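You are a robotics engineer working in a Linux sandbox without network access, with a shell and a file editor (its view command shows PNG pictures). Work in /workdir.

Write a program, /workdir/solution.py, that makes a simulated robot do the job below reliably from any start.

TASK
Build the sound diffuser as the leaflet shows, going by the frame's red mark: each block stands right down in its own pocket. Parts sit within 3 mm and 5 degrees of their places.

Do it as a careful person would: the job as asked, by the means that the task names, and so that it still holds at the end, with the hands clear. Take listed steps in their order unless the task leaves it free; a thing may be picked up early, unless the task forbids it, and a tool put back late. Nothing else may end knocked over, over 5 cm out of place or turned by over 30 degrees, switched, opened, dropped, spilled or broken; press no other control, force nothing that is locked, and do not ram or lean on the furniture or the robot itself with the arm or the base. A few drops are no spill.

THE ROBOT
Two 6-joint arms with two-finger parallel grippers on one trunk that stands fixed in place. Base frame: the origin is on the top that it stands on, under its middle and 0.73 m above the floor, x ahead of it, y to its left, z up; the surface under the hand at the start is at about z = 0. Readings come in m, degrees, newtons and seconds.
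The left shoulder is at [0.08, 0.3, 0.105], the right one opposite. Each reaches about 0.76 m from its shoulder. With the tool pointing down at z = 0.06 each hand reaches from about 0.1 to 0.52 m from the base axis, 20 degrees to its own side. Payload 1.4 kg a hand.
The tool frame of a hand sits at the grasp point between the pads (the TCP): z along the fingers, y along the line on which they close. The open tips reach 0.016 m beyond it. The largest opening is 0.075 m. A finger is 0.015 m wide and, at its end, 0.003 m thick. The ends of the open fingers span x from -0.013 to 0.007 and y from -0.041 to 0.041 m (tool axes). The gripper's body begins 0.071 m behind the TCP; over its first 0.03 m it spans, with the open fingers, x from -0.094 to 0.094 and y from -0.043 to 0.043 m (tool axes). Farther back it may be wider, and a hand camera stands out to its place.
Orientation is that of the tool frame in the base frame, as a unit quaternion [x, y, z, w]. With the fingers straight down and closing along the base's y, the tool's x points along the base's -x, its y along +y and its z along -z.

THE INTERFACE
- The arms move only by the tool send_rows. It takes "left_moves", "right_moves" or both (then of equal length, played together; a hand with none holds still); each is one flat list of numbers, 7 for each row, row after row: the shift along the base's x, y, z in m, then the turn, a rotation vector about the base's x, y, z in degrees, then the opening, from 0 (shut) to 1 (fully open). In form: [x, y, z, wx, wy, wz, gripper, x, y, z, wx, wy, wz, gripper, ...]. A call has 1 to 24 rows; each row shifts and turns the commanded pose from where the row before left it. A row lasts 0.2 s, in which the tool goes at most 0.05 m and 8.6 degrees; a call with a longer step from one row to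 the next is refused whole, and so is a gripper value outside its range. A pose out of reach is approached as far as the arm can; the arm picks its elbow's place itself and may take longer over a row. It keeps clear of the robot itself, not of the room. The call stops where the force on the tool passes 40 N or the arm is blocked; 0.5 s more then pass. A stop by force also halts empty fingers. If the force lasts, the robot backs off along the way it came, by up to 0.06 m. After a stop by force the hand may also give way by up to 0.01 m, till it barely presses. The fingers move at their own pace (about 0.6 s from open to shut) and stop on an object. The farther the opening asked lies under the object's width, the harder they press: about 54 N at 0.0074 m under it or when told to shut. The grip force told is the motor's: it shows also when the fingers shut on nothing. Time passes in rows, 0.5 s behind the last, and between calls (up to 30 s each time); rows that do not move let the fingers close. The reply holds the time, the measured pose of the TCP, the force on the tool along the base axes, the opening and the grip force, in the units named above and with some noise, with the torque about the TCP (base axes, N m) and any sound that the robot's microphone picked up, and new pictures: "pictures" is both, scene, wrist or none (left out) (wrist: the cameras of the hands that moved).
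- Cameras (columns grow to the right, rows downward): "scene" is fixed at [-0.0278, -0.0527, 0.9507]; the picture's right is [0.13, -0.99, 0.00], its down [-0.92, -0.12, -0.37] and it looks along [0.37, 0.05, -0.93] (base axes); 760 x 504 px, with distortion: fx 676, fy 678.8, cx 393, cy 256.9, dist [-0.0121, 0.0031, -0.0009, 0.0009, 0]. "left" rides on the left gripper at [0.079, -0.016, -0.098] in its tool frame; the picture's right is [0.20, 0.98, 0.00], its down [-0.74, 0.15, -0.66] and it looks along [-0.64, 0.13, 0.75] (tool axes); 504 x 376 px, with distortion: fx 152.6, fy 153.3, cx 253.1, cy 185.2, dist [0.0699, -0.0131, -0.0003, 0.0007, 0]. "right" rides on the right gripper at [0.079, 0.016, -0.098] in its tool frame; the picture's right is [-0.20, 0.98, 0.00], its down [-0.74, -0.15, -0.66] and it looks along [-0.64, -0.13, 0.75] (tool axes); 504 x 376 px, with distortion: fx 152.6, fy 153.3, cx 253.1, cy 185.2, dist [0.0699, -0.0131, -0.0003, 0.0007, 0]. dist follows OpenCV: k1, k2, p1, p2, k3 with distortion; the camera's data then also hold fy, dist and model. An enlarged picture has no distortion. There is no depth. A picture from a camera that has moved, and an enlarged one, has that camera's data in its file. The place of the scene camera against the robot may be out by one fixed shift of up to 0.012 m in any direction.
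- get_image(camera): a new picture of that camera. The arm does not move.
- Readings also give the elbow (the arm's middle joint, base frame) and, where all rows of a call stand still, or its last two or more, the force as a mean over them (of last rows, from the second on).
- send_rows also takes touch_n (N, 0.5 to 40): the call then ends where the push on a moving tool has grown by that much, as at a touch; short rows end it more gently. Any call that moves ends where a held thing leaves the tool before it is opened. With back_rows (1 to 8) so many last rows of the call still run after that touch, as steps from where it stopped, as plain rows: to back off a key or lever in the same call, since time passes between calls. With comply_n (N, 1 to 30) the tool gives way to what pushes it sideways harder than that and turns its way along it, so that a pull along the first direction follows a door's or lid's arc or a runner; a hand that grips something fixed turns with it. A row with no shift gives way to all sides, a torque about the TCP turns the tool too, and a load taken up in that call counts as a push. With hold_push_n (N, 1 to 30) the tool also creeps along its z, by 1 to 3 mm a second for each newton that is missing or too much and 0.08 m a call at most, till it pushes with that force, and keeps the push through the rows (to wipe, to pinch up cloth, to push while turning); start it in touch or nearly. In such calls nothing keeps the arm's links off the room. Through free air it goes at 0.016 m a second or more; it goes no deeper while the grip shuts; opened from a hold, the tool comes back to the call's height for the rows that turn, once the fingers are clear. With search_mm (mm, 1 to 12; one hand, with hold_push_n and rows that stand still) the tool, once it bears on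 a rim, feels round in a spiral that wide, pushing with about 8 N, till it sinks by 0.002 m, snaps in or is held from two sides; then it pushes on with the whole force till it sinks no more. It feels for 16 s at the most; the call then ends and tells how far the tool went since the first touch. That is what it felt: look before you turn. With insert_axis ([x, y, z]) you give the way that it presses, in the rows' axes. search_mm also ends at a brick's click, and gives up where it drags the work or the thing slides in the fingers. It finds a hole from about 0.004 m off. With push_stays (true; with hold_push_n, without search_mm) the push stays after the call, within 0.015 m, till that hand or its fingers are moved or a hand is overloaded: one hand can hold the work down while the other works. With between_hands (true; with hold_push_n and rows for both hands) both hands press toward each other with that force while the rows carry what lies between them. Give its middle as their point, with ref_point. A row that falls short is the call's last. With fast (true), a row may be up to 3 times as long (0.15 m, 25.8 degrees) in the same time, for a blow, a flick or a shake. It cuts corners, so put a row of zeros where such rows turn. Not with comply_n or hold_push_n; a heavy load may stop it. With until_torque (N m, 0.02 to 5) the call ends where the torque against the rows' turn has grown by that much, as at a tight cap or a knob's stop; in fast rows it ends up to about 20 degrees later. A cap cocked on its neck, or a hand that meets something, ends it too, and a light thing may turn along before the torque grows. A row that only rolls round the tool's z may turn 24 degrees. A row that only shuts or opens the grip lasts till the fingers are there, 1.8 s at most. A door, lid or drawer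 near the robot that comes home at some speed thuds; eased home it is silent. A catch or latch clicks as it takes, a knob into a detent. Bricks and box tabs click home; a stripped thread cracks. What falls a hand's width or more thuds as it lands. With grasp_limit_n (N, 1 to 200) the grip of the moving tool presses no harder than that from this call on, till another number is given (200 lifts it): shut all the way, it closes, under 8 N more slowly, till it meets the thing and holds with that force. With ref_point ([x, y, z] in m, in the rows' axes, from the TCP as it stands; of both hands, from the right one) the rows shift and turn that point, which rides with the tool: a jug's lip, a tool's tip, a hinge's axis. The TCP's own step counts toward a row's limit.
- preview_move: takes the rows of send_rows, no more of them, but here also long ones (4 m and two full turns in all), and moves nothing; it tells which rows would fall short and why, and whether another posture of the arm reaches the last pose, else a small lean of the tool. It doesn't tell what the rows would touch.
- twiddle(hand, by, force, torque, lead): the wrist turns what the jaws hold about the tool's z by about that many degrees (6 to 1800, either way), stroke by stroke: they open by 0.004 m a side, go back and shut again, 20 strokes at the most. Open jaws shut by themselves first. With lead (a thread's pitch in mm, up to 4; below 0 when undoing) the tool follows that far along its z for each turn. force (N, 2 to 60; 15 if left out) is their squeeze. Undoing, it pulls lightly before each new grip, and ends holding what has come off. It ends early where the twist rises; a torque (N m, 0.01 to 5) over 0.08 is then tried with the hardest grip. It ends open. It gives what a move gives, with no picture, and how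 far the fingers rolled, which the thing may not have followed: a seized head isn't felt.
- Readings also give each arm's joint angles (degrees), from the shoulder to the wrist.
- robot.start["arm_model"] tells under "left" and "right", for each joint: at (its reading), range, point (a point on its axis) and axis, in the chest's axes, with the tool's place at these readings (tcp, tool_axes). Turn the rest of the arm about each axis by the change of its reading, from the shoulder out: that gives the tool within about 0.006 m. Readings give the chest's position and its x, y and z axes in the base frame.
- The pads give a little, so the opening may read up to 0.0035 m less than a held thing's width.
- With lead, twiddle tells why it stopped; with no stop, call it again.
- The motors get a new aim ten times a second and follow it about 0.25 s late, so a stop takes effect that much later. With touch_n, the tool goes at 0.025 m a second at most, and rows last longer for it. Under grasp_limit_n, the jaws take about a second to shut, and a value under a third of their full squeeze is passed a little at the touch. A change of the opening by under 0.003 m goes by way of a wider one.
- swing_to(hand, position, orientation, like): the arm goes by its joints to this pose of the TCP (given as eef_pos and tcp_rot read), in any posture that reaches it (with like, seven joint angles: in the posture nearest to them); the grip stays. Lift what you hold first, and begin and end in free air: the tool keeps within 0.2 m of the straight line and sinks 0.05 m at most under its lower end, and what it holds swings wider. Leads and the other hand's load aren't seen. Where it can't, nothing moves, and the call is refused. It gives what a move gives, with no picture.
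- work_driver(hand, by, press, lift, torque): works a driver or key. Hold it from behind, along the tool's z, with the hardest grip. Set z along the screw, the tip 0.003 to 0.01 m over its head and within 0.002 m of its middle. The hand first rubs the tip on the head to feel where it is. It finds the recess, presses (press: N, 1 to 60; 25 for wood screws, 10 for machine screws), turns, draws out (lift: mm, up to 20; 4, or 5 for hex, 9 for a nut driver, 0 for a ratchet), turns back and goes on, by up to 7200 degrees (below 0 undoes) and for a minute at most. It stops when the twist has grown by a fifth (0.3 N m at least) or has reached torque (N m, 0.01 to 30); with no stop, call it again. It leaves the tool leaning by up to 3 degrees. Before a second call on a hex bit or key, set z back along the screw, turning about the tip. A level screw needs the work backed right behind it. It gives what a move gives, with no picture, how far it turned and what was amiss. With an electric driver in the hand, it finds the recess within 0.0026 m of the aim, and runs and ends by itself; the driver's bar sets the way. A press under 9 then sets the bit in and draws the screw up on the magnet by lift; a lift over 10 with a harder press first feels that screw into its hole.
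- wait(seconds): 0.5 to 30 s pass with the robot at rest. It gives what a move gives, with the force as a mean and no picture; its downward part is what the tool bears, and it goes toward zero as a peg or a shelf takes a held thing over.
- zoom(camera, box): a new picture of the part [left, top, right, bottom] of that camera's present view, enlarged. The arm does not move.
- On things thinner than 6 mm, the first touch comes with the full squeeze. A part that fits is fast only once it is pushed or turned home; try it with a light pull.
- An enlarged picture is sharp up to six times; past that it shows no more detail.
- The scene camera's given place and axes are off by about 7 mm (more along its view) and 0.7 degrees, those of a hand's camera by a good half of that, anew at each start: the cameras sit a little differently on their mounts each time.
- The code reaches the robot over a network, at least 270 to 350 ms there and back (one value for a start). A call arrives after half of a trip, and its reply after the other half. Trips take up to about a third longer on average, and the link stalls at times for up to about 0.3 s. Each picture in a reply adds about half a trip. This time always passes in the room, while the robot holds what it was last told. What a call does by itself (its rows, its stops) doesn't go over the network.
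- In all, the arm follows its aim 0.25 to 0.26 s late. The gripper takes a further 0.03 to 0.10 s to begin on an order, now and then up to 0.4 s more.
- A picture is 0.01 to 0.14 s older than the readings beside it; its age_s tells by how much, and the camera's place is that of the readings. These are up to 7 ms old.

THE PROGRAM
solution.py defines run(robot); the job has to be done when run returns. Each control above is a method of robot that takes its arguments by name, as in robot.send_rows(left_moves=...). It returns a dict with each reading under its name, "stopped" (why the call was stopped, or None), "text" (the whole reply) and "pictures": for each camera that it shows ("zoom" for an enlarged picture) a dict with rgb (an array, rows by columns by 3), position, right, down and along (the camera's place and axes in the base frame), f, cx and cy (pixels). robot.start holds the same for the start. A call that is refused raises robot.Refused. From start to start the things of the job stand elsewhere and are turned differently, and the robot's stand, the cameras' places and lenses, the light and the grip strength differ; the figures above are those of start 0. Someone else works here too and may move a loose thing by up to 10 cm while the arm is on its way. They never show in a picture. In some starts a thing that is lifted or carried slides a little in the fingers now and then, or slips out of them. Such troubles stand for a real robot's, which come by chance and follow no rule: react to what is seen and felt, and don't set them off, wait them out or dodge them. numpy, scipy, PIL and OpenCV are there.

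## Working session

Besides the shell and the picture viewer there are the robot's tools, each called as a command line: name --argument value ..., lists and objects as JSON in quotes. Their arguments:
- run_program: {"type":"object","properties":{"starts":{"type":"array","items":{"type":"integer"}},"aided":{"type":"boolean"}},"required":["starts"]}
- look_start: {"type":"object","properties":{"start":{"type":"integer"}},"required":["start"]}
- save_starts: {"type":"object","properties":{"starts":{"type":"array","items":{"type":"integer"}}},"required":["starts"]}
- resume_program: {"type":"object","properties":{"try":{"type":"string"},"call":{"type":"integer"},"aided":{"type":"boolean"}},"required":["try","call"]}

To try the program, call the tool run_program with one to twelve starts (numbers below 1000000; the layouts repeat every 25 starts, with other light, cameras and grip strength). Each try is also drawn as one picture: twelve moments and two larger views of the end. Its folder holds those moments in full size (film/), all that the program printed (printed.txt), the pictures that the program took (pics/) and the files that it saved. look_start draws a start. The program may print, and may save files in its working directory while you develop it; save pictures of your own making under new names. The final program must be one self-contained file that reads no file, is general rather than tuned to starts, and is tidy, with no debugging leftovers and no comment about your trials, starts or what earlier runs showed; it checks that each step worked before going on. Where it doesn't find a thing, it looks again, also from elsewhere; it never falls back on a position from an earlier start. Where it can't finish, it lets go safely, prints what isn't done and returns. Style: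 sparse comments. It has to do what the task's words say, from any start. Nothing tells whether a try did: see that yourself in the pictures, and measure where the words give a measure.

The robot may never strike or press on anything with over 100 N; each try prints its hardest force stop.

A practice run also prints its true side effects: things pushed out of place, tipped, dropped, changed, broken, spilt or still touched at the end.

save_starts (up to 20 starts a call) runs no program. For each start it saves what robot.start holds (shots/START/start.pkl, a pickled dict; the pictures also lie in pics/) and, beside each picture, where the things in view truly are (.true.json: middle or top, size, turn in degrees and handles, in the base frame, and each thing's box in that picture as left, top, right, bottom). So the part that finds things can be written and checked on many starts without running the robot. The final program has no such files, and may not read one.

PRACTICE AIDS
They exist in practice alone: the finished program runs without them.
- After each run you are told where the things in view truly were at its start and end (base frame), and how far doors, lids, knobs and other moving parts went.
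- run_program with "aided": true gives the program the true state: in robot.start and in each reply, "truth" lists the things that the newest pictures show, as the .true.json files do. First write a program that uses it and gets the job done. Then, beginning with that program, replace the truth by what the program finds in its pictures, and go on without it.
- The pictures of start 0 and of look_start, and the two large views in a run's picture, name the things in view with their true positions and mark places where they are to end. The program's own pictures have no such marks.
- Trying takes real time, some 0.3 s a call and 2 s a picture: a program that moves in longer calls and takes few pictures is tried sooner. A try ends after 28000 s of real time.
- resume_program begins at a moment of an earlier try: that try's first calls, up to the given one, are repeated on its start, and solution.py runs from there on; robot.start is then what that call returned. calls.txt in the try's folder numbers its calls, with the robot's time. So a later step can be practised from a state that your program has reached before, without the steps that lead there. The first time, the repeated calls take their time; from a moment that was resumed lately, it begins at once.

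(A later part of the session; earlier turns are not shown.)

```bash
cd /workdir && wc -l src/*.py && cat src/job.py
```

```text
   101 src/debug.py
   143 src/find.py
   597 src/job.py
   143 src/kin.py
   152 src/model.py
   127 src/move.py
    37 src/p4.py
    23 src/p5.py
    23 src/p6.py
    27 src/p7.py
   355 src/plan.py
   282 src/see.py
   227 src/world.py
  2237 total


# ---------------------------------------------------------------- keeping track of things

UNSEEN_LEAFLETS = (pose(turns(Y, LEAFLET_LEAN), [0.39, 0, 0]), np.array([[0, -1, 0], [0.3, 1, 0.31]]))
UNSEEN_THINGS = (HERE, np.array([[0.12, -1, -1], [1, 1, 0.17]]))
UNSEEN_BLOCKS = (HERE, np.array([[-1, -1, -1], [1, 1, 0.11]]))
OVER_FRAME = np.array([[-OUTER, -OUTER, 0], [OUTER, OUTER, 0.16]])
# How far a thing may have shifted unnoticed: on the table, in the fingers, in its pocket.
NUDGED, SLID, UNSEATED = spread([0, 0, 4], [5, 5, 0]), spread([1, 5, 1], [3, 0.5, 3]), spread(3, [2, 2, 5])


def around(point, radius, height=0.1):
    return point * [1, 1, 0] + np.r_[radius * AXES[:2], -radius * AXES[:2], height * AXES[2:]]


class Lookout:
    """Moves the hands about and finds the frame, the leaflets and the blocks."""

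    def __init__(self, robot):
        self.world = World(robot.start)
        self.arms = Arms(robot, self.world)
        self.first = [self.arms.wrap(robot.start["pictures"][h], h) for h in HANDS]
        self.world.zones = [UNSEEN_LEAFLETS, UNSEEN_THINGS]
        self.eyes, self.spots, self.bare = [], None, None

    def planner(self, hand):
        w, block = self.world, self.world.load(hand)
        return Planner(w, hand, max(self.arms.grip[hand], self.arms.gap(hand)), block and (block.kind, w.local(block)))

    def travel(self, planner, q, above=0.0):
        """Goes to the angles q, or to that far above them."""
        hand = planner.hand
        for _ in range(3):
            legs = planner.route(self.arms.q(hand), q, above)
            if legs is None:
                raise Trouble("no clear way")
            if self.arms.follow(hand, legs, 0.03 if self.world.load(hand) else 0.04):
                return
        raise Trouble("the arm falls short")

    def rise(self, hand, height):
        self.arms.follow(hand, [self.planner(hand).column(self.arms.q(hand), height)[0]], 0.015)

    def aloft(self, hand):
        """A planner that also keeps clear of blocks whose places are not known."""
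        w, planner = self.world, self.planner(hand)
        planner.doubtful = [UNSEEN_BLOCKS] + [(w.pose(w.frame), OVER_FRAME)] * w.frame.known
        return planner

    def park(self, hand):
        if not self.world.parked(hand):
            self.travel(self.aloft(hand), PARK[hand])

    def use(self, hand):
        self.park(OTHER[hand])

    def view(self, hand, target, radius=0.17):
        """A picture of a patch of the table, from a place not used lately."""
        self.use(hand)
        planner = self.aloft(hand)
        for q, _ in zip(planner.viewpoints(target * [1, 1, 0], radius, self.eyes[-8:]), range(6)):
            try:
                self.travel(planner, q)
            except Trouble:
                continue
            pic = self.arms.look(hand, around(target, radius + 0.03))
            self.eyes.append(pic.T[:3, 3])
            return pic
        raise Trouble("no place to look from")

    def viewer(self, point):
        w = self.world
        hands = list(filter(w.load, HANDS)) or list(filter(w.calibrated, HANDS)) or HANDS
        return min(hands, key=lambda h: np.linalg.norm(w.foot(h) - point) + 0.08 * w.parked(h))

    def sight_frame(self, pic):
        w = self.world
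        seen = w.sight(pic, w.frame, [NUDGED], SEEN if w.calibrated(pic.camera) else 0.65)
        w.sightings[pic.camera] += bool(seen)
        return seen

    def find_frame(self, *hints):
        """Returns the picture in which it is found."""
        w = self.world
        hints = [*hints, *(T[:3, 3] for T in frame_guesses(self.arms.scene())[:2])]
        for hint in hints + [np.array([0.3, y, 0]) for y in (0, -0.3, 0.3, -0.15, 0.15, 0)]:
            pic = self.view(self.viewer(hint), hint)
            for T in frame_guesses(pic, 0.08):
                before = w.x.copy(), w.P.copy(), w.frame.T
                w.set(w.frame, T, spread([0.1, 0.1, 8], [30, 30, 0.3]))
                if w.sight(pic, w.frame, least=0.68):
                    w.sightings[pic.camera] += 1
                    return pic
                w.x, w.P, w.frame.T = before
        raise Trouble("the frame is not found")

    def raise_hands(self):
        w, arms = self.world, self.arms
        for hand, pic in zip(HANDS, self.first):
            w.sight(pic, w.fingers[hand], least=0.5)
            planner = self.planner(hand)
            up = planner.climb(arms.q(hand), 0.08)
            arms.follow(hand, [up, planner.line(up[-1], PARK[hand])])

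    def sight_leaflets(self, pictures):
        w = self.world
        pictures = pictures + [pic for pic in self.first if w.calibrated(pic.camera)]
        self.realign(pictures)
        w.leaflets = [T for score, T in find_leaflets(pictures, w.pose(w.frame)[:3, 3]) if score > 0.2]

    def survey(self):
        w = self.world
        pictures = [self.find_frame()]
        middle = w.pose(w.frame)[:3, 3]
        hands = [h for h in HANDS if abs(w.foot(h)[1] - middle[1]) < 0.55]
        patches = [np.array([x, middle[1] + y, 0]) for x, y in
                   ((0.18, 0.22), (0.42, 0.22), (0.45, 0), (0.42, -0.22), (0.18, -0.22), (0.12, 0))]
        for hand in sorted(hands, key=w.parked):
            for _ in range(5):
                if not w.calibrated(hand):
                    pictures.append(self.view(hand, middle))
                    self.sight_frame(pictures[-1])
            for patch in patches:
                if hand == min(hands, key=lambda h: np.linalg.norm(w.foot(h) - patch)):
                    pictures.append(self.view(hand, patch))
                    self.sight_frame(pictures[-1])
        self.sight_leaflets(pictures)
        for T in w.leaflets:
            corner = min(apply(T, LEAFLET * [0, 1, 0]), key=lambda p: np.linalg.norm(p - middle))
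            pictures.append(self.view(self.viewer(corner), corner, 0.12))
            self.sight_frame(pictures[-1])
        self.sight_leaflets(pictures)
        w.zones = [(HERE, np.array([[0.12, middle[1] + 0.43, -1], [1, 2, 0.19]])),
                   (HERE, np.array([[0.12, -2, -1], [1, middle[1] - 0.45, 0.19]]))]
        self.spots = grid([0.03, middle[1] - 0.38, 0], [0.6, middle[1] + 0.39, 1e-3], 0.02)
        self.search(pictures)
        self.realign(pictures)
        solids, self.bare = w.solids(), 0
        for pic in pictures:
            like, in_view = pic.colour_at(self.spots, TABLE)
            self.bare += (like - 0.25) * (in_view & pic.unhidden(self.spots, solids))

    def realign(self, pictures):
        for hand in HANDS:
            self.world.new_posture(hand)
        for pic in pictures:
            pic.T = self.world.camera(pic)

    def find_blocks(self, pictures, near, looks):
        """Fits the missing blocks: standing ones first, then, near a point, fallen ones.
        Returns the places of faint fits that have not yet had that many looks."""
        w, found, faint = self.world, [], []
        self.realign(pictures)
        F, flat = w.pose(w.frame), spread([0.1, 0.1, 3], [5, 5, 0.3])
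        for kind in (TEAL, ORANGE, BROWN, CREAM):
            missing = [b for b in w.blocks if b.kind == kind and not b.known]
            if not missing:
                continue
            solids = w.solids()
            fits = [(*fit, flat) for fit in table_fits(pictures, kind, False, F[1, 3], solids)]
            if near is not None:
                fits += [(*fit, flat / 3) for fit in pocket_fits(pictures, kind, F, solids)]
                if sum(score > 0.75 and w.rests(kind, T) for score, T, _ in fits) < len(missing):
                    fits += [(*fit, flat) for fit in table_fits(pictures, kind, True, F[1, 3], solids)]
                    fits += [(score - 0.06, T, spread(3, 4)) for score, T in loose_fits(pictures, kind, near, solids)]
            for score, T, sigma in sorted(fits, key=lambda fit: -fit[0]):
                if missing and score > 0.52 and w.rests(kind, T):
                    block = missing.pop()
                    if score < 0.68 and sum(pic.judge(kind, T, solids)[1] > 0.5 for pic in pictures) < looks:
                        faint.append(T[:3, 3])
                    else:
                        found.append(block)
                        w.set(block, T, sigma)
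        for pic in pictures if found else []:
            w.new_posture(pic.camera)
            for block in found:
                w.sight(pic, block, [NUDGED], 0.6)
        for block in found:
            w.count_in(block)
        self.realign(pictures)
        return faint

    def search(self, pictures, near=None, views=8):
        """Looks at what has been seen least, or near a point, till all blocks are found."""
        w, spots = self.world, self.spots + [0, 0, 0.02]
        close = np.linalg.norm(spots[:, None] - spots, axis=2) < 0.09
        for k in range(views + 1):
            faint = self.find_blocks(pictures, near, 4 * (k < views)) if len(pictures) > 1 else []
            if k == views or all(b.known for b in w.blocks):
                return
            solids = w.solids()
            chance = np.all([box_distance(spots, T, boxes[0]) > 0 for boxes, T in solids], 0) + 0.05
            for pic in pictures:
                chance = chance * (1 - 0.6 * pic.colour_at(spots, TABLE)[1] * pic.unhidden(spots, solids))
            if near is not None:
                distance = np.linalg.norm(spots - near * [1, 1, 0], axis=1)
                chance = (chance + 0.02) * (0.03 + np.exp(-(distance / 0.1) ** 2))
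            spot = faint[0] if faint else spots[(close @ chance).argmax()]
            pictures.append(self.view(self.viewer(spot), spot, 0.13))
            self.check(pictures[-1])

    def check(self, pic, *first):
        """Sights what the picture should show and forgets the loose blocks that are not there.
        Tells whether the frame, or what stands in it, is seen in its place."""
        w = self.world
        seen = {block: w.sight(pic, block, [UNSEATED, 3 * UNSEATED] if block.pocket else [NUDGED]) for block in first}
        seen[w.frame] = self.sight_frame(pic)
        for block in w.blocks:
            if block.known and block not in seen and block.parent not in HANDS:
                seen[block] = w.sight(pic, block, [] if block.pocket else [NUDGED])
        seated = [seen.get(block) for block in w.blocks if block.pocket]
        confirmed = seen[w.frame] or seated.count(True) > 1 + 2 * seated.count(False)
        for block in w.blocks:
            if seen.get(block) is False:
                block.misses += bool(confirmed)
                if block in first or not block.pocket or block.misses > 1:
                    w.forget(block)
            elif seen.get(block):
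                block.misses = 0
                if block in first and block.pocket:
                    w.set(block, w.pose(block), spread(3, 4))
                w.count_in(block)
        return confirmed


# ---------------------------------------------------------------- the job

SQUEEZE, PATIENCE, STEPS = 0.03, 16, 90
# Heights of a block's foot over the pocket's floor: just above the rim, and deep enough to let go.
HOVER, INSIDE = 0.019, 0.0075
# Tilts at which a block is put on the table; a short one that is let go on its edge settles upright.
FLAT, ON_EDGE = 90 * RAD, 25 * RAD


class Job(Lookout):

    def pockets(self, kind):
        return [(pocket_pose(*pocket), 0, pocket) for pocket in self.world.vacant(kind)]

    def table_map(self, without):
        """For each spot of the table, the room round it and how well it suits as a place to put a block."""
        w, spots = self.world, self.spots
        room = np.min([box_distance(spots + [0, 0, 0.02], w.pose(t), FINE[t.kind].bounds)
                       for t in w.things() if t not in without], 0)
        room = np.min([room, KDTree(spots[self.bare < -0.1]).query(spots)[0] + 0.01,
                       *(box_distance(spots + [0, 0, 0.02], T, LEAFLET) - 0.04 for T in w.leaflets)], 0)
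        reach = np.min([np.abs(np.linalg.norm(spots - w.foot(h), axis=1) - 0.3) for h in HANDS if w.calibrated(h)], 0)
        distance = np.linalg.norm(spots - w.pose(w.frame)[:3, 3], axis=1)
        return room, 1 + 20 * np.minimum(room, 0.08) - 3 * reach - 2 * distance

    def slides(self, block, without=()):
        """Goals on bare table within a short slide of the block."""
        T, (room, merit) = self.world.pose(block), self.table_map([block, *without])
        distance = np.linalg.norm(self.spots - T[:3, 3] * [1, 1, 0], axis=1)
        merit = (2 + merit - 10 * distance) * (room > 0.025) * (distance > 0.045) * (distance < 0.135)
        return [(inv(self.world.pose(self.world.frame)) @ pose(T[:3, :3], S[:3, 3] + [0, 0, T[Z, 3]]), 0.1 * k, None)
                for k, S in enumerate(peaks(pose(None, self.spots), merit, 0, 16, 0.025))]

    def clearings(self, block, tilt=0, avoid=None, away=0):
        """Goals on bare table with room round them, where an arm works at ease."""
        w, spots, length = self.world, self.spots, LENGTHS[block.kind]
        F, (room, merit) = w.pose(w.frame), self.table_map([block])
        merit *= room > max(0.042, length / 2 * math.sin(tilt) + 0.025)
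        if avoid is not None:
            merit *= KDTree(avoid * [1, 1, 0]).query(spots)[0] > away
        if avoid is not None or tilt == FLAT:
            merit *= np.linalg.norm(spots - w.pose(block)[:3, 3] * [1, 1, 0], axis=1) > 0.06
        goals, height = [], (length * math.cos(tilt) + SIDE * math.sin(tilt)) / 2
        for k, T in enumerate(peaks(pose(None, spots), merit, 0, 8, 0.05)):
            foot = min((w.foot(h) for h in HANDS if w.calibrated(h)), key=lambda p: np.linalg.norm(p - T[:3, 3]))
            heading = math.atan2(T[1, 3] - foot[1], T[0, 3] - foot[0])
            yaws = heading + np.array([90, 270, 0, 180] if tilt else [0, 30, 60]) * RAD
            goals += [(inv(F) @ T @ pose(R, [0, 0, height]), 0.3 * k, None) for R in turns(Z, yaws) @ turns(Y, tilt)]
        return goals

    def choose(self):
        """The next move: what has fallen on the frame first, then the leaflet's order."""
        w = self.world
        loose = [b for b in w.blocks if b.known and not b.pocket and b.failures < PATIENCE]
        strays = [[b] for b in loose if self.on_frame(b)]
        for blocks in strays + [[b for b in loose if b.kind == kind] for kind in range(4) if self.due(kind)]:
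            move = blocks and (self.way_home(blocks) or self.detour(blocks))
            if move:
                return move
        return None

    def on_frame(self, block):
        w = self.world
        return np.abs(apply(inv(w.pose(w.frame)), w.pose(block)[:3, 3])[:2]).max() < OUTER + 0.01

    def due(self, kind):
        return all(b.pocket for b in self.world.blocks if b.kind < kind)

    def way_home(self, blocks, without=()):
        """A move that takes one of the blocks into a pocket."""
        kind = blocks[0].kind
        return self.due(kind) and best_move(self.arms, blocks, self.pockets(kind), holds(kind), without)

    def way_out(self, block, without=()):
        """A move that takes the block to a better place on the table."""
        kind, fallen = block.kind, abs(self.world.pose(block)[Z, Z]) < 0.9
        ways = [(0, holds(kind) + steep_holds(kind))]
        if fallen:
            ways += [(ON_EDGE, steep_holds(kind))] * (kind == CREAM) + [(FLAT, side_holds(kind))]
        moves = (best_move(self.arms, [block], self.clearings(block, tilt), grips, without) for tilt, grips in ways)
        move = next(filter(None, moves), None)
        if not move and self.world.level(block) and not self.on_frame(block):
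            move = best_slide(self.arms, block, self.slides(block, without), without)
        return move

    def make_room(self, block, way):
        """A move that takes away one of the loose blocks that bar the block's way."""
        w = self.world
        others = [b for b in w.blocks if b.known and not b.pocket and b is not block]
        move = others and way(others)
        if not move:
            return None
        for other in sorted(others, key=lambda b: -apart(w.pose(b), w.pose(block))[0]):
            fewer = [b for b in others if b is not other]
            easier = fewer and way(fewer)
            if easier:
                others, move = fewer, easier
        hand, start, end = move
        tools = start.tool(w), end.pose(w) @ start.hold, end.tool(w)
        swept = np.vstack([apply(T, hand_points(hand, OPEN_GAP)[:, :3]) for T in tools])
        moves = (best_move(self.arms, [b], self.clearings(b, 0, swept, away), holds(b.kind) + steep_holds(b.kind))
                 for away in (0.11, 0.07, 0.04) for b in others)
        return next(filter(None, moves), None)

    def detour(self, blocks):
        """A move on the table that makes way for a move into a pocket."""
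        for block in sorted(blocks, key=lambda b: b.failures):
            move = block.failures > 1 and self.make_room(block, lambda others: self.way_home([block], others))
            move = move or self.way_out(block) or self.make_room(block, lambda others: self.way_out(block, others))
            if move:
                block.failures += 1
                return move
        return None

    def above(self, hand, T, rise):
        """The pose of the tool that far up the climb from T."""
        q = self.world.angles(hand, T, 0)
        if q is None:
            raise Trouble("out of reach")
        return self.world.tool_at(hand, self.planner(hand).climb(q, rise)[-1])

    def approach(self, hand, stop):
        """Brings the fingers down to a block, with two looks at it on the way."""
        w, arms, block = self.world, self.arms, stop.anchor
        planned = stop.pose(w)

        def look(radius):
            known = len(w.things())
            self.check(arms.look(hand, around(planned[:3, 3], radius, 2 * planned[2, 3])), block)
            if len(w.things()) < known or block.pocket or apart(stop.pose(w), planned)[0] > 0.012:
                raise Trouble("a block is not where it was")
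            return block.score > SEEN

        self.use(hand)
        arms.grip[hand] = stop.gap
        self.travel(self.planner(hand), stop.q, APPROACH)
        seen = look(0.13)
        arms.steer(hand, self.above(hand, stop.tool(w), 0.03))
        if not look(0.06) and not seen and block.failures % 4 != 3:
            w.forget(block)
            raise Trouble("the block is not made out")
        for rise in (0.01, 0):
            if arms.steer(hand, self.above(hand, stop.tool(w), rise), touch_n=12):
                self.rise(hand, 0.04)
                w.forget(block)
                raise Trouble("the fingers do not get down to the block")

    def slide(self, hand, start, end):
        """Draws a block that cannot be gripped squarely where it is over the table, with a pinch or a hook."""
        w, arms, block = self.world, self.arms, start.anchor
        arms.set_gap(hand, start.gap)
        self.approach(hand, start)
        for _ in range(2):
            if w.tool(hand)[Z, 3] > start.tool(w)[Z, 3] + 0.0015:
                arms.steer(hand, start.tool(w), touch_n=12)
        before, planned, shift = w.tool(hand), w.pose(block), (end.pose(w) - start.pose(w))[:3, 3] * [1, 1, 0]
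        arms.set_gap(hand, min(SQUEEZE, start.gap))
        arms.steer(hand, shifted(w.tool(hand), stroke(shift, start.gap)), 0.006)
        arms.set_gap(hand, start.gap)
        if not start.gap:
            arms.steer(hand, shifted(w.tool(hand), -LEAD * shift / np.linalg.norm(shift)))
        for _ in range(5):
            if w.tool(hand)[Z, 3] < before[Z, 3] + 0.035:
                w.set(block, shifted(planned, (w.tool(hand) - before)[:3, 3] * [1, 1, 0]), NUDGED)
                self.rise(hand, 0.03)
        self.find_again(block)

    def find_again(self, block):
        self.world.forget(block)
        self.search([], block.T[:3, 3])

    def pick(self, hand, stop):
        w, arms, block = self.world, self.arms, stop.anchor
        self.approach(hand, stop)
        arms.set_gap(hand, SQUEEZE)
        if not 0.036 < arms.gap(hand) < 0.045:
            w.forget(block)
            raise Trouble("the grip has failed")
        held, ideal = inv(w.tool(hand)) @ stop.pose(w), inv(stop.hold)
        tip = rotvec(held[:3, :3] @ ideal[:3, :3].T) * [0, 1, 0]
        w.set(block, pose(rot(tip) @ ideal[:3, :3], held[:3, 3] * [1, 0, 1]), spread([1, 2, 1], [2, 0.7, 2]), hand)

    def sight_load(self, hand, stop):
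        """One picture of the held block and its goal."""
        w, block = self.world, self.world.load(hand)
        pic = self.arms.look(hand, np.r_[w.corners(block), around(stop.pose(w)[:3, 3], 0.08, 0)])
        if w.sight(pic, block, [SLID, 3 * SLID]) is False:
            raise Trouble("the block is not seen in the hand")
        stop.hold = inv(w.local(block))
        if not self.check(pic) and stop.pocket:
            self.find_frame(w.pose(w.frame)[:3, 3])
            raise Trouble("the frame was not where it had been")

    def foot(self, hand, stop):
        """Where the held block's lower end is from its goal."""
        w, block = self.world, self.world.load(hand)
        goal = apply(stop.pose(w), CORNERS * FINE[block.kind].bounds[1])
        return (w.corners(block) - goal)[np.argsort(goal[:, 2])[:4]].mean(0)

    def lower(self, hand, stop, height):
        """Brings the held block down to that height over its goal, in steps that also correct its place."""
        rises = np.arange(height + 0.01, self.foot(hand, stop)[Z] + 0.003, 0.025)[::-1]
        for rise in [*rises, height]:
            for _ in range(4):
                if self.arms.steer(hand, self.above(hand, stop.tool(self.world, height), rise - height), touch_n=12):
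                    return
                if np.abs(self.foot(hand, stop)[:2]).max() < 0.004:
                    break

    def insert(self, hand, stop):
        w, arms, aim = self.world, self.arms, np.array([0, 0, HOVER])
        self.lower(hand, stop, HOVER + 0.003)
        self.sight_load(hand, stop)
        for _ in range(8):
            for _ in range(4):
                arms.steer(hand, shifted(stop.tool(w), aim), touch_n=12)
                before = self.foot(hand, stop)
                if np.abs((before - aim) / [0.0007, 0.0007, 0.003]).max() < 1:
                    break
            w.loosen(w.frame, spread([0, 0, 0.2], [0.7, 0.7, 0]))
            touched = arms.steer(hand, shifted(stop.tool(w, -0.001), aim * [1, 1, 0]), touch_n=8)
            if INSIDE < self.foot(hand, stop)[Z] < 0.0115:
                arms.steer(hand, stop.tool(w, -0.001 if touched else 0.004), touch_n=12)
            self.sight_load(hand, stop)
            after = self.foot(hand, stop)
            if after[Z] > HOVER + 0.006 or not w.level(w.load(hand)):
                break
            if after[Z] < INSIDE:
                return
            # It stands on the rim: the next try allows for the way the arm drifts on its way down.
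            aim[:2] = np.clip((aim + before - after)[:2] / 2, -0.002, 0.002)
            arms.steer(hand, shifted(w.tool(hand), [0, 0, HOVER + 0.003 - after[Z]]))
        raise Trouble("the block does not go in")

    def set_down(self, hand, stop):
        self.lower(hand, stop, 0.008)
        for _ in range(3):
            touched = self.arms.steer(hand, stop.tool(self.world, -0.004), touch_n=7)
            if not touched or self.foot(hand, stop)[Z] < 0.004:
                return
        raise Trouble("the block does not reach the table")

    def place(self, hand, stop):
        w, arms, block = self.world, self.arms, self.world.load(hand)
        stop.hold = planned = inv(w.local(block))
        planner, q = self.planner(hand), w.angles(hand, stop.gate(w), 0)
        if q is None:
            raise Trouble("the goal is out of reach")
        self.travel(planner, q, RUNG * max(2, np.argmax(planner.column(q)[1] > 0.01)))
        self.sight_load(hand, stop)
        shift, turn = apart(stop.hold, planned)
        if shift > 0.005 or turn > 4 * RAD:
            print(f"{NAMES[block.kind]} block: it has slid in the fingers")
            return
        (self.insert if stop.pocket else self.set_down)(hand, stop)
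        arms.set_gap(hand, RELEASE_GAP)
        if stop.pocket:
            w.set(block, stop.seat, IN_POCKET, w.frame, stop.pocket)
        else:
            w.set(block, stop.pose(w), spread([0.1, 0.1, 3], [3, 3, 0.3]))
        self.rise(hand, 0.05)
        if not w.level(block):
            return self.find_again(block)
        self.check(arms.look(hand, around(stop.pose(w)[:3, 3], 0.1)), block)
        if not block.known or block.pocket != stop.pocket:
            raise Trouble("the block is not where it was put")

    def new_goal(self, hand):
        """Where the block in the hand can go as it is now held."""
        w, block = self.world, self.world.load(hand)
        grips = [(inv(w.local(block)), 0)]
        due = self.due(block.kind) and block.failures % 4 != 3 and block.failures < PATIENCE
        for goals in [self.pockets(block.kind)] * due + [self.clearings(block, tilt) for tilt in (0, FLAT)]:
            stops = places(w, hand, goals, grips)
            for stop in sorted(stops, key=lambda stop: stop.cost + 2 * np.abs(stop.q - self.arms.q(hand)).max()):
                if way_in(self.arms, hand, block, stop):
                    return stop
        return None

    def let_go(self, hand):
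        """Lowers the block onto whatever is under it."""
        w, block = self.world, self.world.load(hand)
        try:
            self.arms.steer(hand, shifted(w.tool(hand), [0, 0, -w.corners(block)[:, Z].min()]), touch_n=4)
        finally:
            self.arms.set_gap(hand, OPEN_GAP)
            w.forget(block)
        self.rise(hand, 0.08)

    def carry_out(self, hand, start, end):
        """Makes a move, or goes on with the block that the hand holds."""
        w, arms = self.world, self.arms
        block = start.anchor if start else w.load(hand)
        try:
            if start and start.hold is not end.hold:
                return self.slide(hand, start, end)
            if start:
                self.pick(hand, start)
            self.place(hand, end)
        except Trouble as trouble:
            print(f"{NAMES[block.kind]} block: {trouble}")
            block.failures += 1
            w.mishaps[hand].append((end if w.load(hand) or not start else start).q)
            if w.load(hand) and arms.gap(hand) < 0.036:
                w.forget(block)
            if not w.load(hand):
                arms.set_gap(hand, start.gap if start else OPEN_GAP)
                self.rise(hand, min(0.06, 0.19 - w.tool(hand)[Z, 3]))

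    def inspect(self):
        """Looks the finished diffuser over. True if every block still stands in its pocket."""
        w = self.world
        for _ in range(3):
            middle = w.pose(w.frame)[:3, 3]
            self.check(self.view(self.viewer(middle), middle, 0.12))
        return all(b.pocket for b in w.blocks)

    def step(self):
        """Does the next thing. False when there is none left."""
        w = self.world
        hand = next(filter(w.load, HANDS), None)
        lost = [b for b in w.blocks if not b.known and b.failures < PATIENCE]
        if hand:
            end = w.load(hand).failures < PATIENCE + 3 and self.new_goal(hand)
            if end:
                self.carry_out(hand, None, end)
            else:
                self.let_go(hand)
        elif lost:
            lost[0].failures += 2
            self.search([], lost[0].T[:3, 3] if lost[0].T is not HERE else None)
        elif all(b.pocket for b in w.blocks):
            return not self.inspect()
        else:
            move = self.choose()
            if move is None:
                return False
            self.carry_out(*move)
        return True

    def attempt(self, action, *args):
        """False only where the action says that it has nothing more to do."""
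        try:
            return action(*args) is not False
        except Trouble as trouble:
            print(trouble)
            return True

    def work(self):
        w = self.world
        self.attempt(self.raise_hands)
        for _ in range(3):
            if self.bare is None:
                self.attempt(self.survey)
        for left in range(STEPS * (self.bare is not None), 0, -1):
            if left == 5:
                for block in w.blocks:
                    block.failures = PATIENCE
            if not self.attempt(self.step):
                break
        for hand in HANDS * 2:
            self.attempt(self.park, hand)
        missing = [NAMES[b.kind] for b in w.blocks if not b.pocket]
        if missing:
            print("Blocks that are not in their pockets:", ", ".join(missing))
        else:
            print("All sixteen blocks stand in their pockets.")


def run(robot):
    Job(robot).work()
```

```bash
cd /workdir && cat src/plan.py
```

```text
# ---------------------------------------------------------------- planning

TRAVEL, RUNG = 0.02, 0.01
MAST = [(pose(turns(Y, -22 * RAD), [0.012, 0, 0.07]), np.array([[-0.02, -0.02, 0], [0.02, 0.02, 0.5]])),
        (HERE, np.array([[-0.2, -0.06, 0.5], [0.05, 0.06, 1]]))]
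ARM_FOOT = np.array([[-0.036, -0.036, 0], [0.036, 0.036, 0.07]])
# The controller keeps about OWN_ROOM round these cores of the mast's foot, the arm's base and the upper arm.
MAST_FOOT = np.array([[-0.011, -0.011, 0], [0.011, 0.011, 0.045]])
SHOULDER = np.array([[-0.02, -0.01, 0], [0, 0.01, 0.07]])
UPPER_ARM = np.array([[0, -0.005, -0.008], [0, 0.005, 0.26]])
OWN_ROOM = 0.045


class Planner:
    """Collision checks and paths for one arm, with the things as they are now known."""

    def __init__(self, world, hand, gap, load=None, without=()):
        self.world, self.hand, self.kin = world, hand, world.kin[hand]
        self.points, self.pivot = hand_points(hand, gap), np.zeros((1, 3))
        self.camera_end = len(self.points)
        if load is not None:
            self.pivot = apply(load[1], CORNERS * FINE[load[0]].bounds[1])
            pts = apply(load[1], block_points(load[0]))
            self.points = np.r_[self.points, np.c_[pts, np.zeros(len(pts))]]
        self.doubtful = []
        self.boxes = world.zones + MAST + [(T, LEAFLET) for T in world.leaflets]
        self.boxes += [(pose(None, world.foot(h)), ARM_FOOT) for h in HANDS]
        self.boxes += [(world.pose(t), FINE[t.kind].bounds) for t in world.things()
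                       if t not in without and t.parent not in HANDS]
        other = OTHER[hand]
        q = world.kin[other].inverse(world.reading[other]) if world.parked(other) else PARK[other]
        skin = hand_points(other, OPENING)
        skin = apply(world.tool_at(other, q), np.r_[skin[::9], skin[-5:]][:, :3])
        self.other = np.r_[arm_balls(world.kin[other], q[None])[0], np.c_[skin, np.full(len(skin), 0.04)]]

    def own_room(self, qs):
        tools, swing = self.kin.forward(qs), turns(Z, qs[:, 0])
        pts = self.points[:, :3] @ tools[:, :3, :3].transpose(0, 2, 1) + tools[:, None, :3, 3]
        low = box_distance((pts - self.world.foot(self.hand)) @ swing, np.eye(4), SHOULDER)
        high = box_distance((pts - self.kin.links(qs)[:, :1]) @ (swing @ turns(Y, qs[:, 1])), np.eye(4), UPPER_ARM)
        return (np.min([low, high, box_distance(pts, HERE, MAST_FOOT)], 0) - self.points[:, 3]).min(1) - OWN_ROOM

    def clearance(self, qs):
        """The least distance from anything, for each set of angles."""
        qs, points = np.array(qs), self.points
        tools = self.world.tool_at(self.hand, qs)
        pts = points[:, :3] @ tools[:, :3, :3].transpose(0, 2, 1) + tools[:, None, :3, 3]
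        balls = arm_balls(self.kin, qs)
        few = np.r_[0:len(points):5, self.camera_end - 5:self.camera_end]
        least = np.minimum(self.own_room(qs) + 0.01, (pts[..., 2] - points[:, 3]).min(1))
        pts = np.concatenate([pts, balls[:, 3:, :3]], 1)
        radius = np.r_[points[:, 3], balls[0, 3:, 3]]
        few = np.r_[few, len(points):len(radius)]
        for T, box in self.boxes:
            near = np.flatnonzero((box_distance(pts[:, few], T, box) - radius[few]).min(1) < 0.07)
            if len(near):
                least[near] = np.minimum(least[near], (box_distance(pts[near], T, box) - radius).min(1))
        for T, box in self.doubtful:
            room = (box_distance(pts, T, box) - radius).min(1)
            least = np.minimum(least, np.maximum(room, 0.009 + 0.03 * room))
        other = np.linalg.norm(pts[:, few, None] - self.other[:, :3], axis=3) - self.other[:, 3]
        return np.minimum(least, (other.min(2) - radius[few]).min(1) - 0.01)

    def climb(self, q, rise):
        """Straight up, the fingers swinging outward where the wrist needs it."""
        path, T = [q], self.world.tool_at(self.hand, q)
        for _ in range(round(rise / RUNG)):
            T = shifted(T, [0, 0, RUNG])
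            axis = np.array([math.sin(path[-1][0]), -math.cos(path[-1][0]), 0])
            ends = apply(T, self.pivot)
            about = ends[np.argsort(ends[:, 2])[:4]].mean(0)
            for swing in np.arange(0, 6, 0.5) * RAD:
                S = nudged(T, np.r_[swing * axis, 0, 0, 0], about)
                q = self.world.angles(self.hand, S, min(3 * RAD, self.kin.room(path[0])))
                if q is not None:
                    break
            if q is None:
                break
            path.append(q)
            T = S
        return path

    def line(self, a, b):
        n = int(np.abs((b - a) * [0.5, 0.5, 0.45, 0.3, 0.25, 0.15]).sum() / 0.015) + 1
        return [a + (b - a) * k / n for k in range(n + 1)]

    def column(self, q, rise=0.2):
        """The part of the climb from q that is no tighter than q itself, and the clearance along it."""
        path = self.climb(q, rise)
        room = self.clearance(path)
        tight = np.flatnonzero(room < min(room[0] - 0.001, 0.002))
        n = tight[0] if len(tight) else len(path)
        return path[:n], room[:n]

    def route(self, a, b, above=0.0, tries=100):
        """Three legs from a to b, or to that far above it: up, across and down. None if there is no way."""
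        height = [self.world.tool_at(self.hand, q)[2, 3] for q in (a, b)]
        columns = [self.column(q, max(height) + 0.16 - z) for q, z in zip((a, b), height)]
        (up, up_room), (down, down_room) = columns
        exits, last = [], min(round(above / RUNG), len(down) - 1)
        for room, low in ((up_room, 0), (down_room, last)):
            clear = low + np.flatnonzero(room[low:] >= min(TRAVEL, room[low:].max()))
            exits.append(np.union1d(clear[::3], clear[-1:]))
        pairs = sorted(((i, j) for i in exits[0] for j in exits[1]),
                       key=lambda p: p[0] + p[1] + 0.5 * abs((height[0] - height[1]) / RUNG + p[0] - p[1]))

        def clear(path, i, j):
            need = min(TRAVEL - 0.004, max(up_room[i], 0) - 0.0005, max(down_room[j], 0.008) - 0.001)
            return self.clearance(path[1::4] or path).min() >= need and self.clearance(path).min() >= need

        for i, j in pairs:
            across = self.line(up[i], down[j])
            if clear(across, i, j):
                return [up[:i + 1], across, down[last:j + 1][::-1]]
        for _ in range(tries):
            i, j = pairs[RANDOM.integers(len(pairs))]
            via = (up[i] + down[j]) / 2 + RANDOM.normal(size=6) * [0.2, 0.3, 0.3, 0.3, 0.25, 0.5]
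            via[1] -= 0.25
            if self.kin.room(via) > 2 * RAD and self.clearance([via])[0] >= TRAVEL:
                across = self.line(up[i], via) + self.line(via, down[j])[1:]
                if clear(across, i, j):
                    return [up[:i + 1], across, down[last:j + 1][::-1]]
        return None

    def viewpoints(self, target, radius, earlier):
        """Angles from which the hand's camera has a good view of a patch of the table, the best first."""
        qs = RANDOM.uniform(np.array([-125, -45, 45, 30, -50, -112]) * RAD,
                            np.array([125, 45, 145, 84, 50, 112]) * RAD, (20000, 6))
        tools = self.world.tool_at(self.hand, qs)
        cameras = tools @ self.world.mounted(self.hand)
        ray = target - cameras[:, :3, 3]
        c = (ray[:, None] + radius * np.r_[AXES[:2], -AXES[:2], 0.3 * AXES[2:]]) @ cameras[:, :3, :3]
        shown = (np.abs(c[..., 0]) < 1.5 * c[..., 2]) & (c[..., 1] > -1.1 * c[..., 2]) & (c[..., 1] < 0.15 * c[..., 2])
        distance = np.linalg.norm(ray, axis=1)
        fresh = np.min([np.linalg.norm(cameras[:, :3, 3] - p, axis=1) for p in earlier] + [0 * distance + 0.15], 0)
        merit = 3 * shown.mean(1) - ray[:, 2] / distance - distance + 3 * fresh - 2 * (tools[:, 2, 3] < 0.14)
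        for batch in np.argsort(-merit)[:3000].reshape(-1, 50):
            yield from qs[batch[self.clearance(qs[batch]) >= TRAVEL]]


def arm_balls(kin, qs):
    """Spheres along the upper arm (the first five), the forearm and the wrist."""
    shoulder, elbow, end, wrist = kin.links(qs).transpose(1, 0, 2)[:, :, None]
    ahead = np.cross(turns(Z, qs[:, :1])[..., 1], end - wrist) / kin.neck
    t = np.linspace(0, 1, 5)[:, None]
    centres = np.concatenate([shoulder + t * (elbow - shoulder), elbow + t[1:] * (end - elbow),
                              wrist, wrist + 0.06 * ahead], 1)
    return np.dstack([centres, np.tile([0.04] * 4 + [0.05] + [0.04] * 6, (len(qs), 1))])


# ---------------------------------------------------------------- choosing a move

WIDE_GAP, OPEN_GAP, RELEASE_GAP, GATE, APPROACH = 0.068, 0.055, 0.049, 0.004, 0.06
# A hook's tip starts this high and this far behind the block, and bears down by SINK as it draws.
HOOK_HEIGHT, LEAD, SINK = 0.023, 0.005, 0.01
PAD = np.array([-0.005, 0, 0.006])
QUARTERS = pose(turns(Z, np.arange(4) * math.pi / 2))
SYMMETRIES = np.r_[QUARTERS, pose(turns(X, math.pi)) @ QUARTERS]


def holds(kind, leans=(10, 0, 20, 30, 38, -10, -20, -30)):
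    """Poses of the tool at the top end of a block, in the block's axes, each with its cost."""
    found = []
    for lean in leans:
        R = tool_axes(0, lean * RAD)
        for depth, cost in ((0.019, 0), (0.013, 1)) if kind else ((0.012, 0), (0.009, 1.5)):
            height = LENGTHS[kind] / 2 - depth - (R @ [0, 0, FINGER[0, 0]])[2]
            found.append((pose(R, [-(R @ PAD)[0], 0, height]), cost + (abs(lean - 10) / 25) ** 2))
    return found


def steep_holds(kind):
    """Holds from a slant, which can stand a lying block up."""
    found = []
    for lean in (46, 52, 58, 64, 70, -40, -46, -52):
        R = tool_axes(0, lean * RAD)
        for side in (0, 0.006, 0.012):
            at = np.array([-math.copysign(side, lean), 0, LENGTHS[kind] / 2 - 0.011])
            found.append((pose(R, at - R @ PAD), 2 + 100 * side))
    return found


def tilted_holds(kind):
    """Pinches from the side, good enough to slide a standing block."""
    found = []
    for tilt, lean, side in grid([-18, -54, -0.012], [19, 64, 0.013], [6, 9, 0.012]):
        R = turns(X, tilt * RAD) @ tool_axes(0, lean * RAD)
        at = np.array([side, 0, LENGTHS[kind] / 2 - 0.004 - SIDE / 2 * abs(tilt) * RAD])
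        found.append((pose(R, at - R @ PAD), (tilt / 30) ** 2 + (lean / 90) ** 2 + 20 * abs(side)))
    return found


def side_holds(kind):
    """Holds across a lying block."""
    return [(pose(R, [-0.007, 0, along * LENGTHS[kind]] - R @ PAD), 3 * abs(along) + abs(lean - 100) / 20)
            for lean in (100, 90, 115, 130, 75) for R in [tool_axes(0, lean * RAD)] for along in (0, 0.25, -0.25)]


def hook_holds(T, kind, way, R):
    """Shut fingers with the axes R, just behind a block at T that is to go that way, in the block's axes.
    They best slant over a low block's upper edge and meet a taller one with their tips."""
    outline = np.hstack([finger_corners(0, side).reshape(-1, 4, 3) for side in (1, -1)])
    pts = np.linspace(outline[:5], outline[1:6], 5).reshape(-1, 3) @ R.transpose(0, 2, 1)
    tips = pts[np.arange(len(R)), pts[..., Z].argmin(1)]
    depth = apply(T, CORNERS * FINE[kind].bounds[1])[:, Z].max() - HOOK_HEIGHT
    ahead = np.where(pts[..., Z] < tips[:, Z:] + depth, pts @ way, -1)
    foremost = ahead > ahead.max(1, keepdims=True) - 0.0015
    touch = (pts * foremost[..., None]).sum(1) / foremost.sum(1)[:, None]
    behind = T[:3, 3] - way * (1 / np.abs(way @ T[:3, :3] / FINE[kind].bounds[1]).max() + LEAD)
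    slant = np.arctan2((touch - tips) @ way, depth) - 45 * RAD * (depth < 0.025)
    return zip(inv(T) @ pose(R, np.c_[(behind - touch)[:, :2], HOOK_HEIGHT - tips[:, Z]]), 3 * slant ** 2)


class Stop:
    """One end of a move. The block is at seat in the anchor's axes, the tool at hold in the block's."""

    def __init__(self, anchor, seat, hold, cost, gap, pocket=None):
        self.anchor, self.seat, self.hold, self.cost, self.gap, self.pocket = anchor, seat, hold, cost, gap, pocket
        self.q = self.open = None

    def pose(self, world):
        return world.pose(self.anchor) @ self.seat

    def tool(self, world, rise=0.0):
        return shifted(self.pose(world) @ self.hold, [0, 0, rise])

    def gate(self, world):
        """Where the tool is when the block's foot is just over the rim of its pocket, or the table."""
        return self.tool(world, GATE + (RIM - FLOOR if self.pocket else 0))


def reachable(planner, stops, least, rise):
    """The stops at which the hand has room and from which it can rise straight, the easiest first."""
    world, kept = planner.world, []
    for stop in stops:
        tool = stop.tool(world)
        stop.q = world.angles(planner.hand, tool, 4 * RAD) if tool[2, 2] < -0.3 else None
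        if stop.q is not None and world.angles(planner.hand, shifted(tool, [0, 0, rise])) is not None:
            kept.append(stop)
    rooms = planner.clearance([stop.q for stop in kept]) if kept else []
    for stop, room in zip(kept, rooms):
        stop.cost += max(0, 1 - room / (least + 0.008)) * 3 + max(0, 1 - planner.kin.room(stop.q) / (12 * RAD))
        stop.cost += 3 * sum(np.abs(stop.q - q).max() < 4 * RAD for q in world.mishaps[planner.hand])
    return sorted((stop for stop, room in zip(kept, rooms) if room >= least), key=lambda stop: stop.cost)


def picks(world, hand, block, grips, without=()):
    stops = []
    for gap in [OPEN_GAP] if world.level(block) else [WIDE_GAP, OPEN_GAP]:
        every = [Stop(block, turn, hold, cost, gap) for turn in SYMMETRIES for hold, cost in grips]
        stops += reachable(Planner(world, hand, gap, None, [block, *without]), every, 0.003, 0.02)
    if stops:
        eyes = np.array([(stop.tool(world, 0.04) @ world.mounted(hand))[:3, 3] for stop in stops])
        hidden = [np.any([hidden_by(boxes, T, corner, eyes) for boxes, T in world.solids([block, world.frame])], 0)
                  for corner in sorted(world.corners(block), key=lambda p: p[Z])[4:]]
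        for stop, share in zip(stops, np.mean(hidden, 0)):
            stop.cost += 3 * share
    return stops


def hooks(planner, block, way):
    """A search, ever narrower, for the slants at which a hook has most room."""
    yaw, tilt, lean = grid([0, -40, -52], [360, 41, 53], [15, 20, 13]).T * RAD
    T, R = planner.world.pose(block), turns(Z, yaw) @ turns(X, tilt) @ tool_axes(0, lean)
    for least, step in ((-0.005, 6), (0.001, 3), (0.004, 2), (0.005, 0)):
        every = [Stop(block, HERE, *grip, 0) for grip in hook_holds(T, block.kind, way, R)]
        stops = reachable(planner, every, least, 0.02)
        if not stops:
            break
        R = np.array([T[:3, :3] @ stop.hold[:3, :3] @ rot(RANDOM.normal(size=3) * step * RAD * (k > 0))
                      for stop in stops[:12] for k in range(14)])
    return stops


def places(world, hand, goals, grips, without=()):
    """A goal is a pose in the frame's axes, a cost, and a pocket or else None for the table."""
    stops = [Stop(world.frame, seat, hold, cost, RELEASE_GAP, pocket)
             for goal, cost, pocket in goals for seat in goal @ QUARTERS for hold, _ in grips]
    return reachable(Planner(world, hand, RELEASE_GAP, None, without), stops, 0.001, 0.03)


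def way_in(arms, hand, block, stop, without=()):
    """Whether there is a clear column over the stop, for the open hand and for the block in it."""
    if stop.open is None:
        world, picking, lifted = arms.world, stop.anchor is block, [block, *without]
        q = stop.q if picking else world.angles(hand, stop.gate(world))
        room = Planner(world, hand, SIDE, (block.kind, inv(stop.hold)), lifted).column(q)[1]
        column, empty = Planner(world, hand, stop.gap, None, without if picking else lifted).column(stop.q)
        stop.open = (room.max() > 0.012 and (picking or room[0] > -0.002)
                     and empty[3:].max(initial=0) > 0.012 and arms.allows(hand, column[:8]))
    return stop.open


def best_move(arms, blocks, goals, grips, without=()):
    """The easiest hand, pick and place that bring one of the blocks to one of the goals, or None."""
    world, pairs = arms.world, []
    for hand in filter(world.calibrated, HANDS):
        starts = [start for block in blocks for start in picks(world, hand, block, grips, without)]
        usable = [grip for grip in grips if any(start.hold is grip[0] for start in starts)]
        ends = places(world, hand, goals, usable, [*without, *(blocks if len(blocks) == 1 else [])])
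        ways = {pocket: pocket is not None and sum(end.pocket == pocket for end in ends) for _, _, pocket in goals}
        pairs += [(start.cost + end.cost + start.anchor.failures + 0.01 * ways[end.pocket] + 0.3 * world.parked(hand)
                   + 0.2 * abs(start.q[5] - end.q[5]), hand, start, end)
                  for start in starts for end in ends if end.hold is start.hold]
    routes = 0
    for _, hand, start, end in sorted(pairs, key=lambda pair: pair[0]):
        block = start.anchor
        if way_in(arms, hand, block, start, without) and way_in(arms, hand, block, end, without):
            carry = Planner(world, hand, SIDE, (block.kind, inv(start.hold)), [block, *without])
            if carry.route(start.q, world.angles(hand, end.gate(world)), tries=20):
                return hand, start, end
            routes += 1
            if routes > 12:
                break
    return None


def stroke(shift, gap):
    """The way of a pinch, or of a hook if the fingers are shut, that shifts a block."""
    return shift + [0, 0, 0.003] if gap else shift * (1 + LEAD / np.linalg.norm(shift)) - [0, 0, SINK]


def best_slide(arms, block, goals, without=()):
    """A hand, a pinch or a hook, and an end that slide the block to where it can be gripped, or None."""
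    world, T, gone = arms.world, arms.world.pose(block), [block, *without]
    hands = sorted(filter(world.calibrated, HANDS), key=lambda h: np.linalg.norm(world.foot(h) - T[:3, 3]))
    for gap, hand in itertools.product((OPEN_GAP, 0), hands):
        planner, shifts = Planner(world, hand, gap, None, gone), []
        for end in places(world, hand, goals, (holds if abs(T[Z, Z]) > 0.9 else side_holds)(block.kind), gone):
            shift = (end.pose(world) - T)[:3, 3] * [1, 1, 0]
            if len(shifts) > 7 or any(np.allclose(shift, other) for other in shifts):
                continue
            if not gap:
                starts = hooks(planner, block, shift / np.linalg.norm(shift))
            elif not shifts:
                grips = itertools.product(SYMMETRIES, tilted_holds(block.kind))
                starts = reachable(planner, [Stop(block, turn, *grip, gap) for turn, grip in grips], 0.008, 0.02)
            shifts.append(shift)
            for start in starts[:16]:
                tool = start.tool(world)
                path, aims = ([world.angles(hand, shifted(tool, t * step)) for t in np.linspace(0, 1, 12)]
                              for step in (shift, stroke(shift, gap)))
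                if any(q is None for q in path + aims):
                    continue
                load = block.kind, inv(tool) @ shifted(T, [0, 0, 0.012])
                room = Planner(world, hand, gap, load, gone).clearance(path)
                column, empty = Planner(world, hand, gap, None, without).column(start.q, APPROACH)
                if (room.min() > min(0.008, room[0] - 0.001) and planner.clearance(aims).min() > 0
                        and empty[0] > 0 and min(len(column), len(planner.column(path[-1], APPROACH)[0])) > 3
                        and planner.route(arms.q(hand), start.q, APPROACH, 20)
                        and arms.allows(hand, aims[::-2] + column)):
                    return hand, start, end
    return None
```

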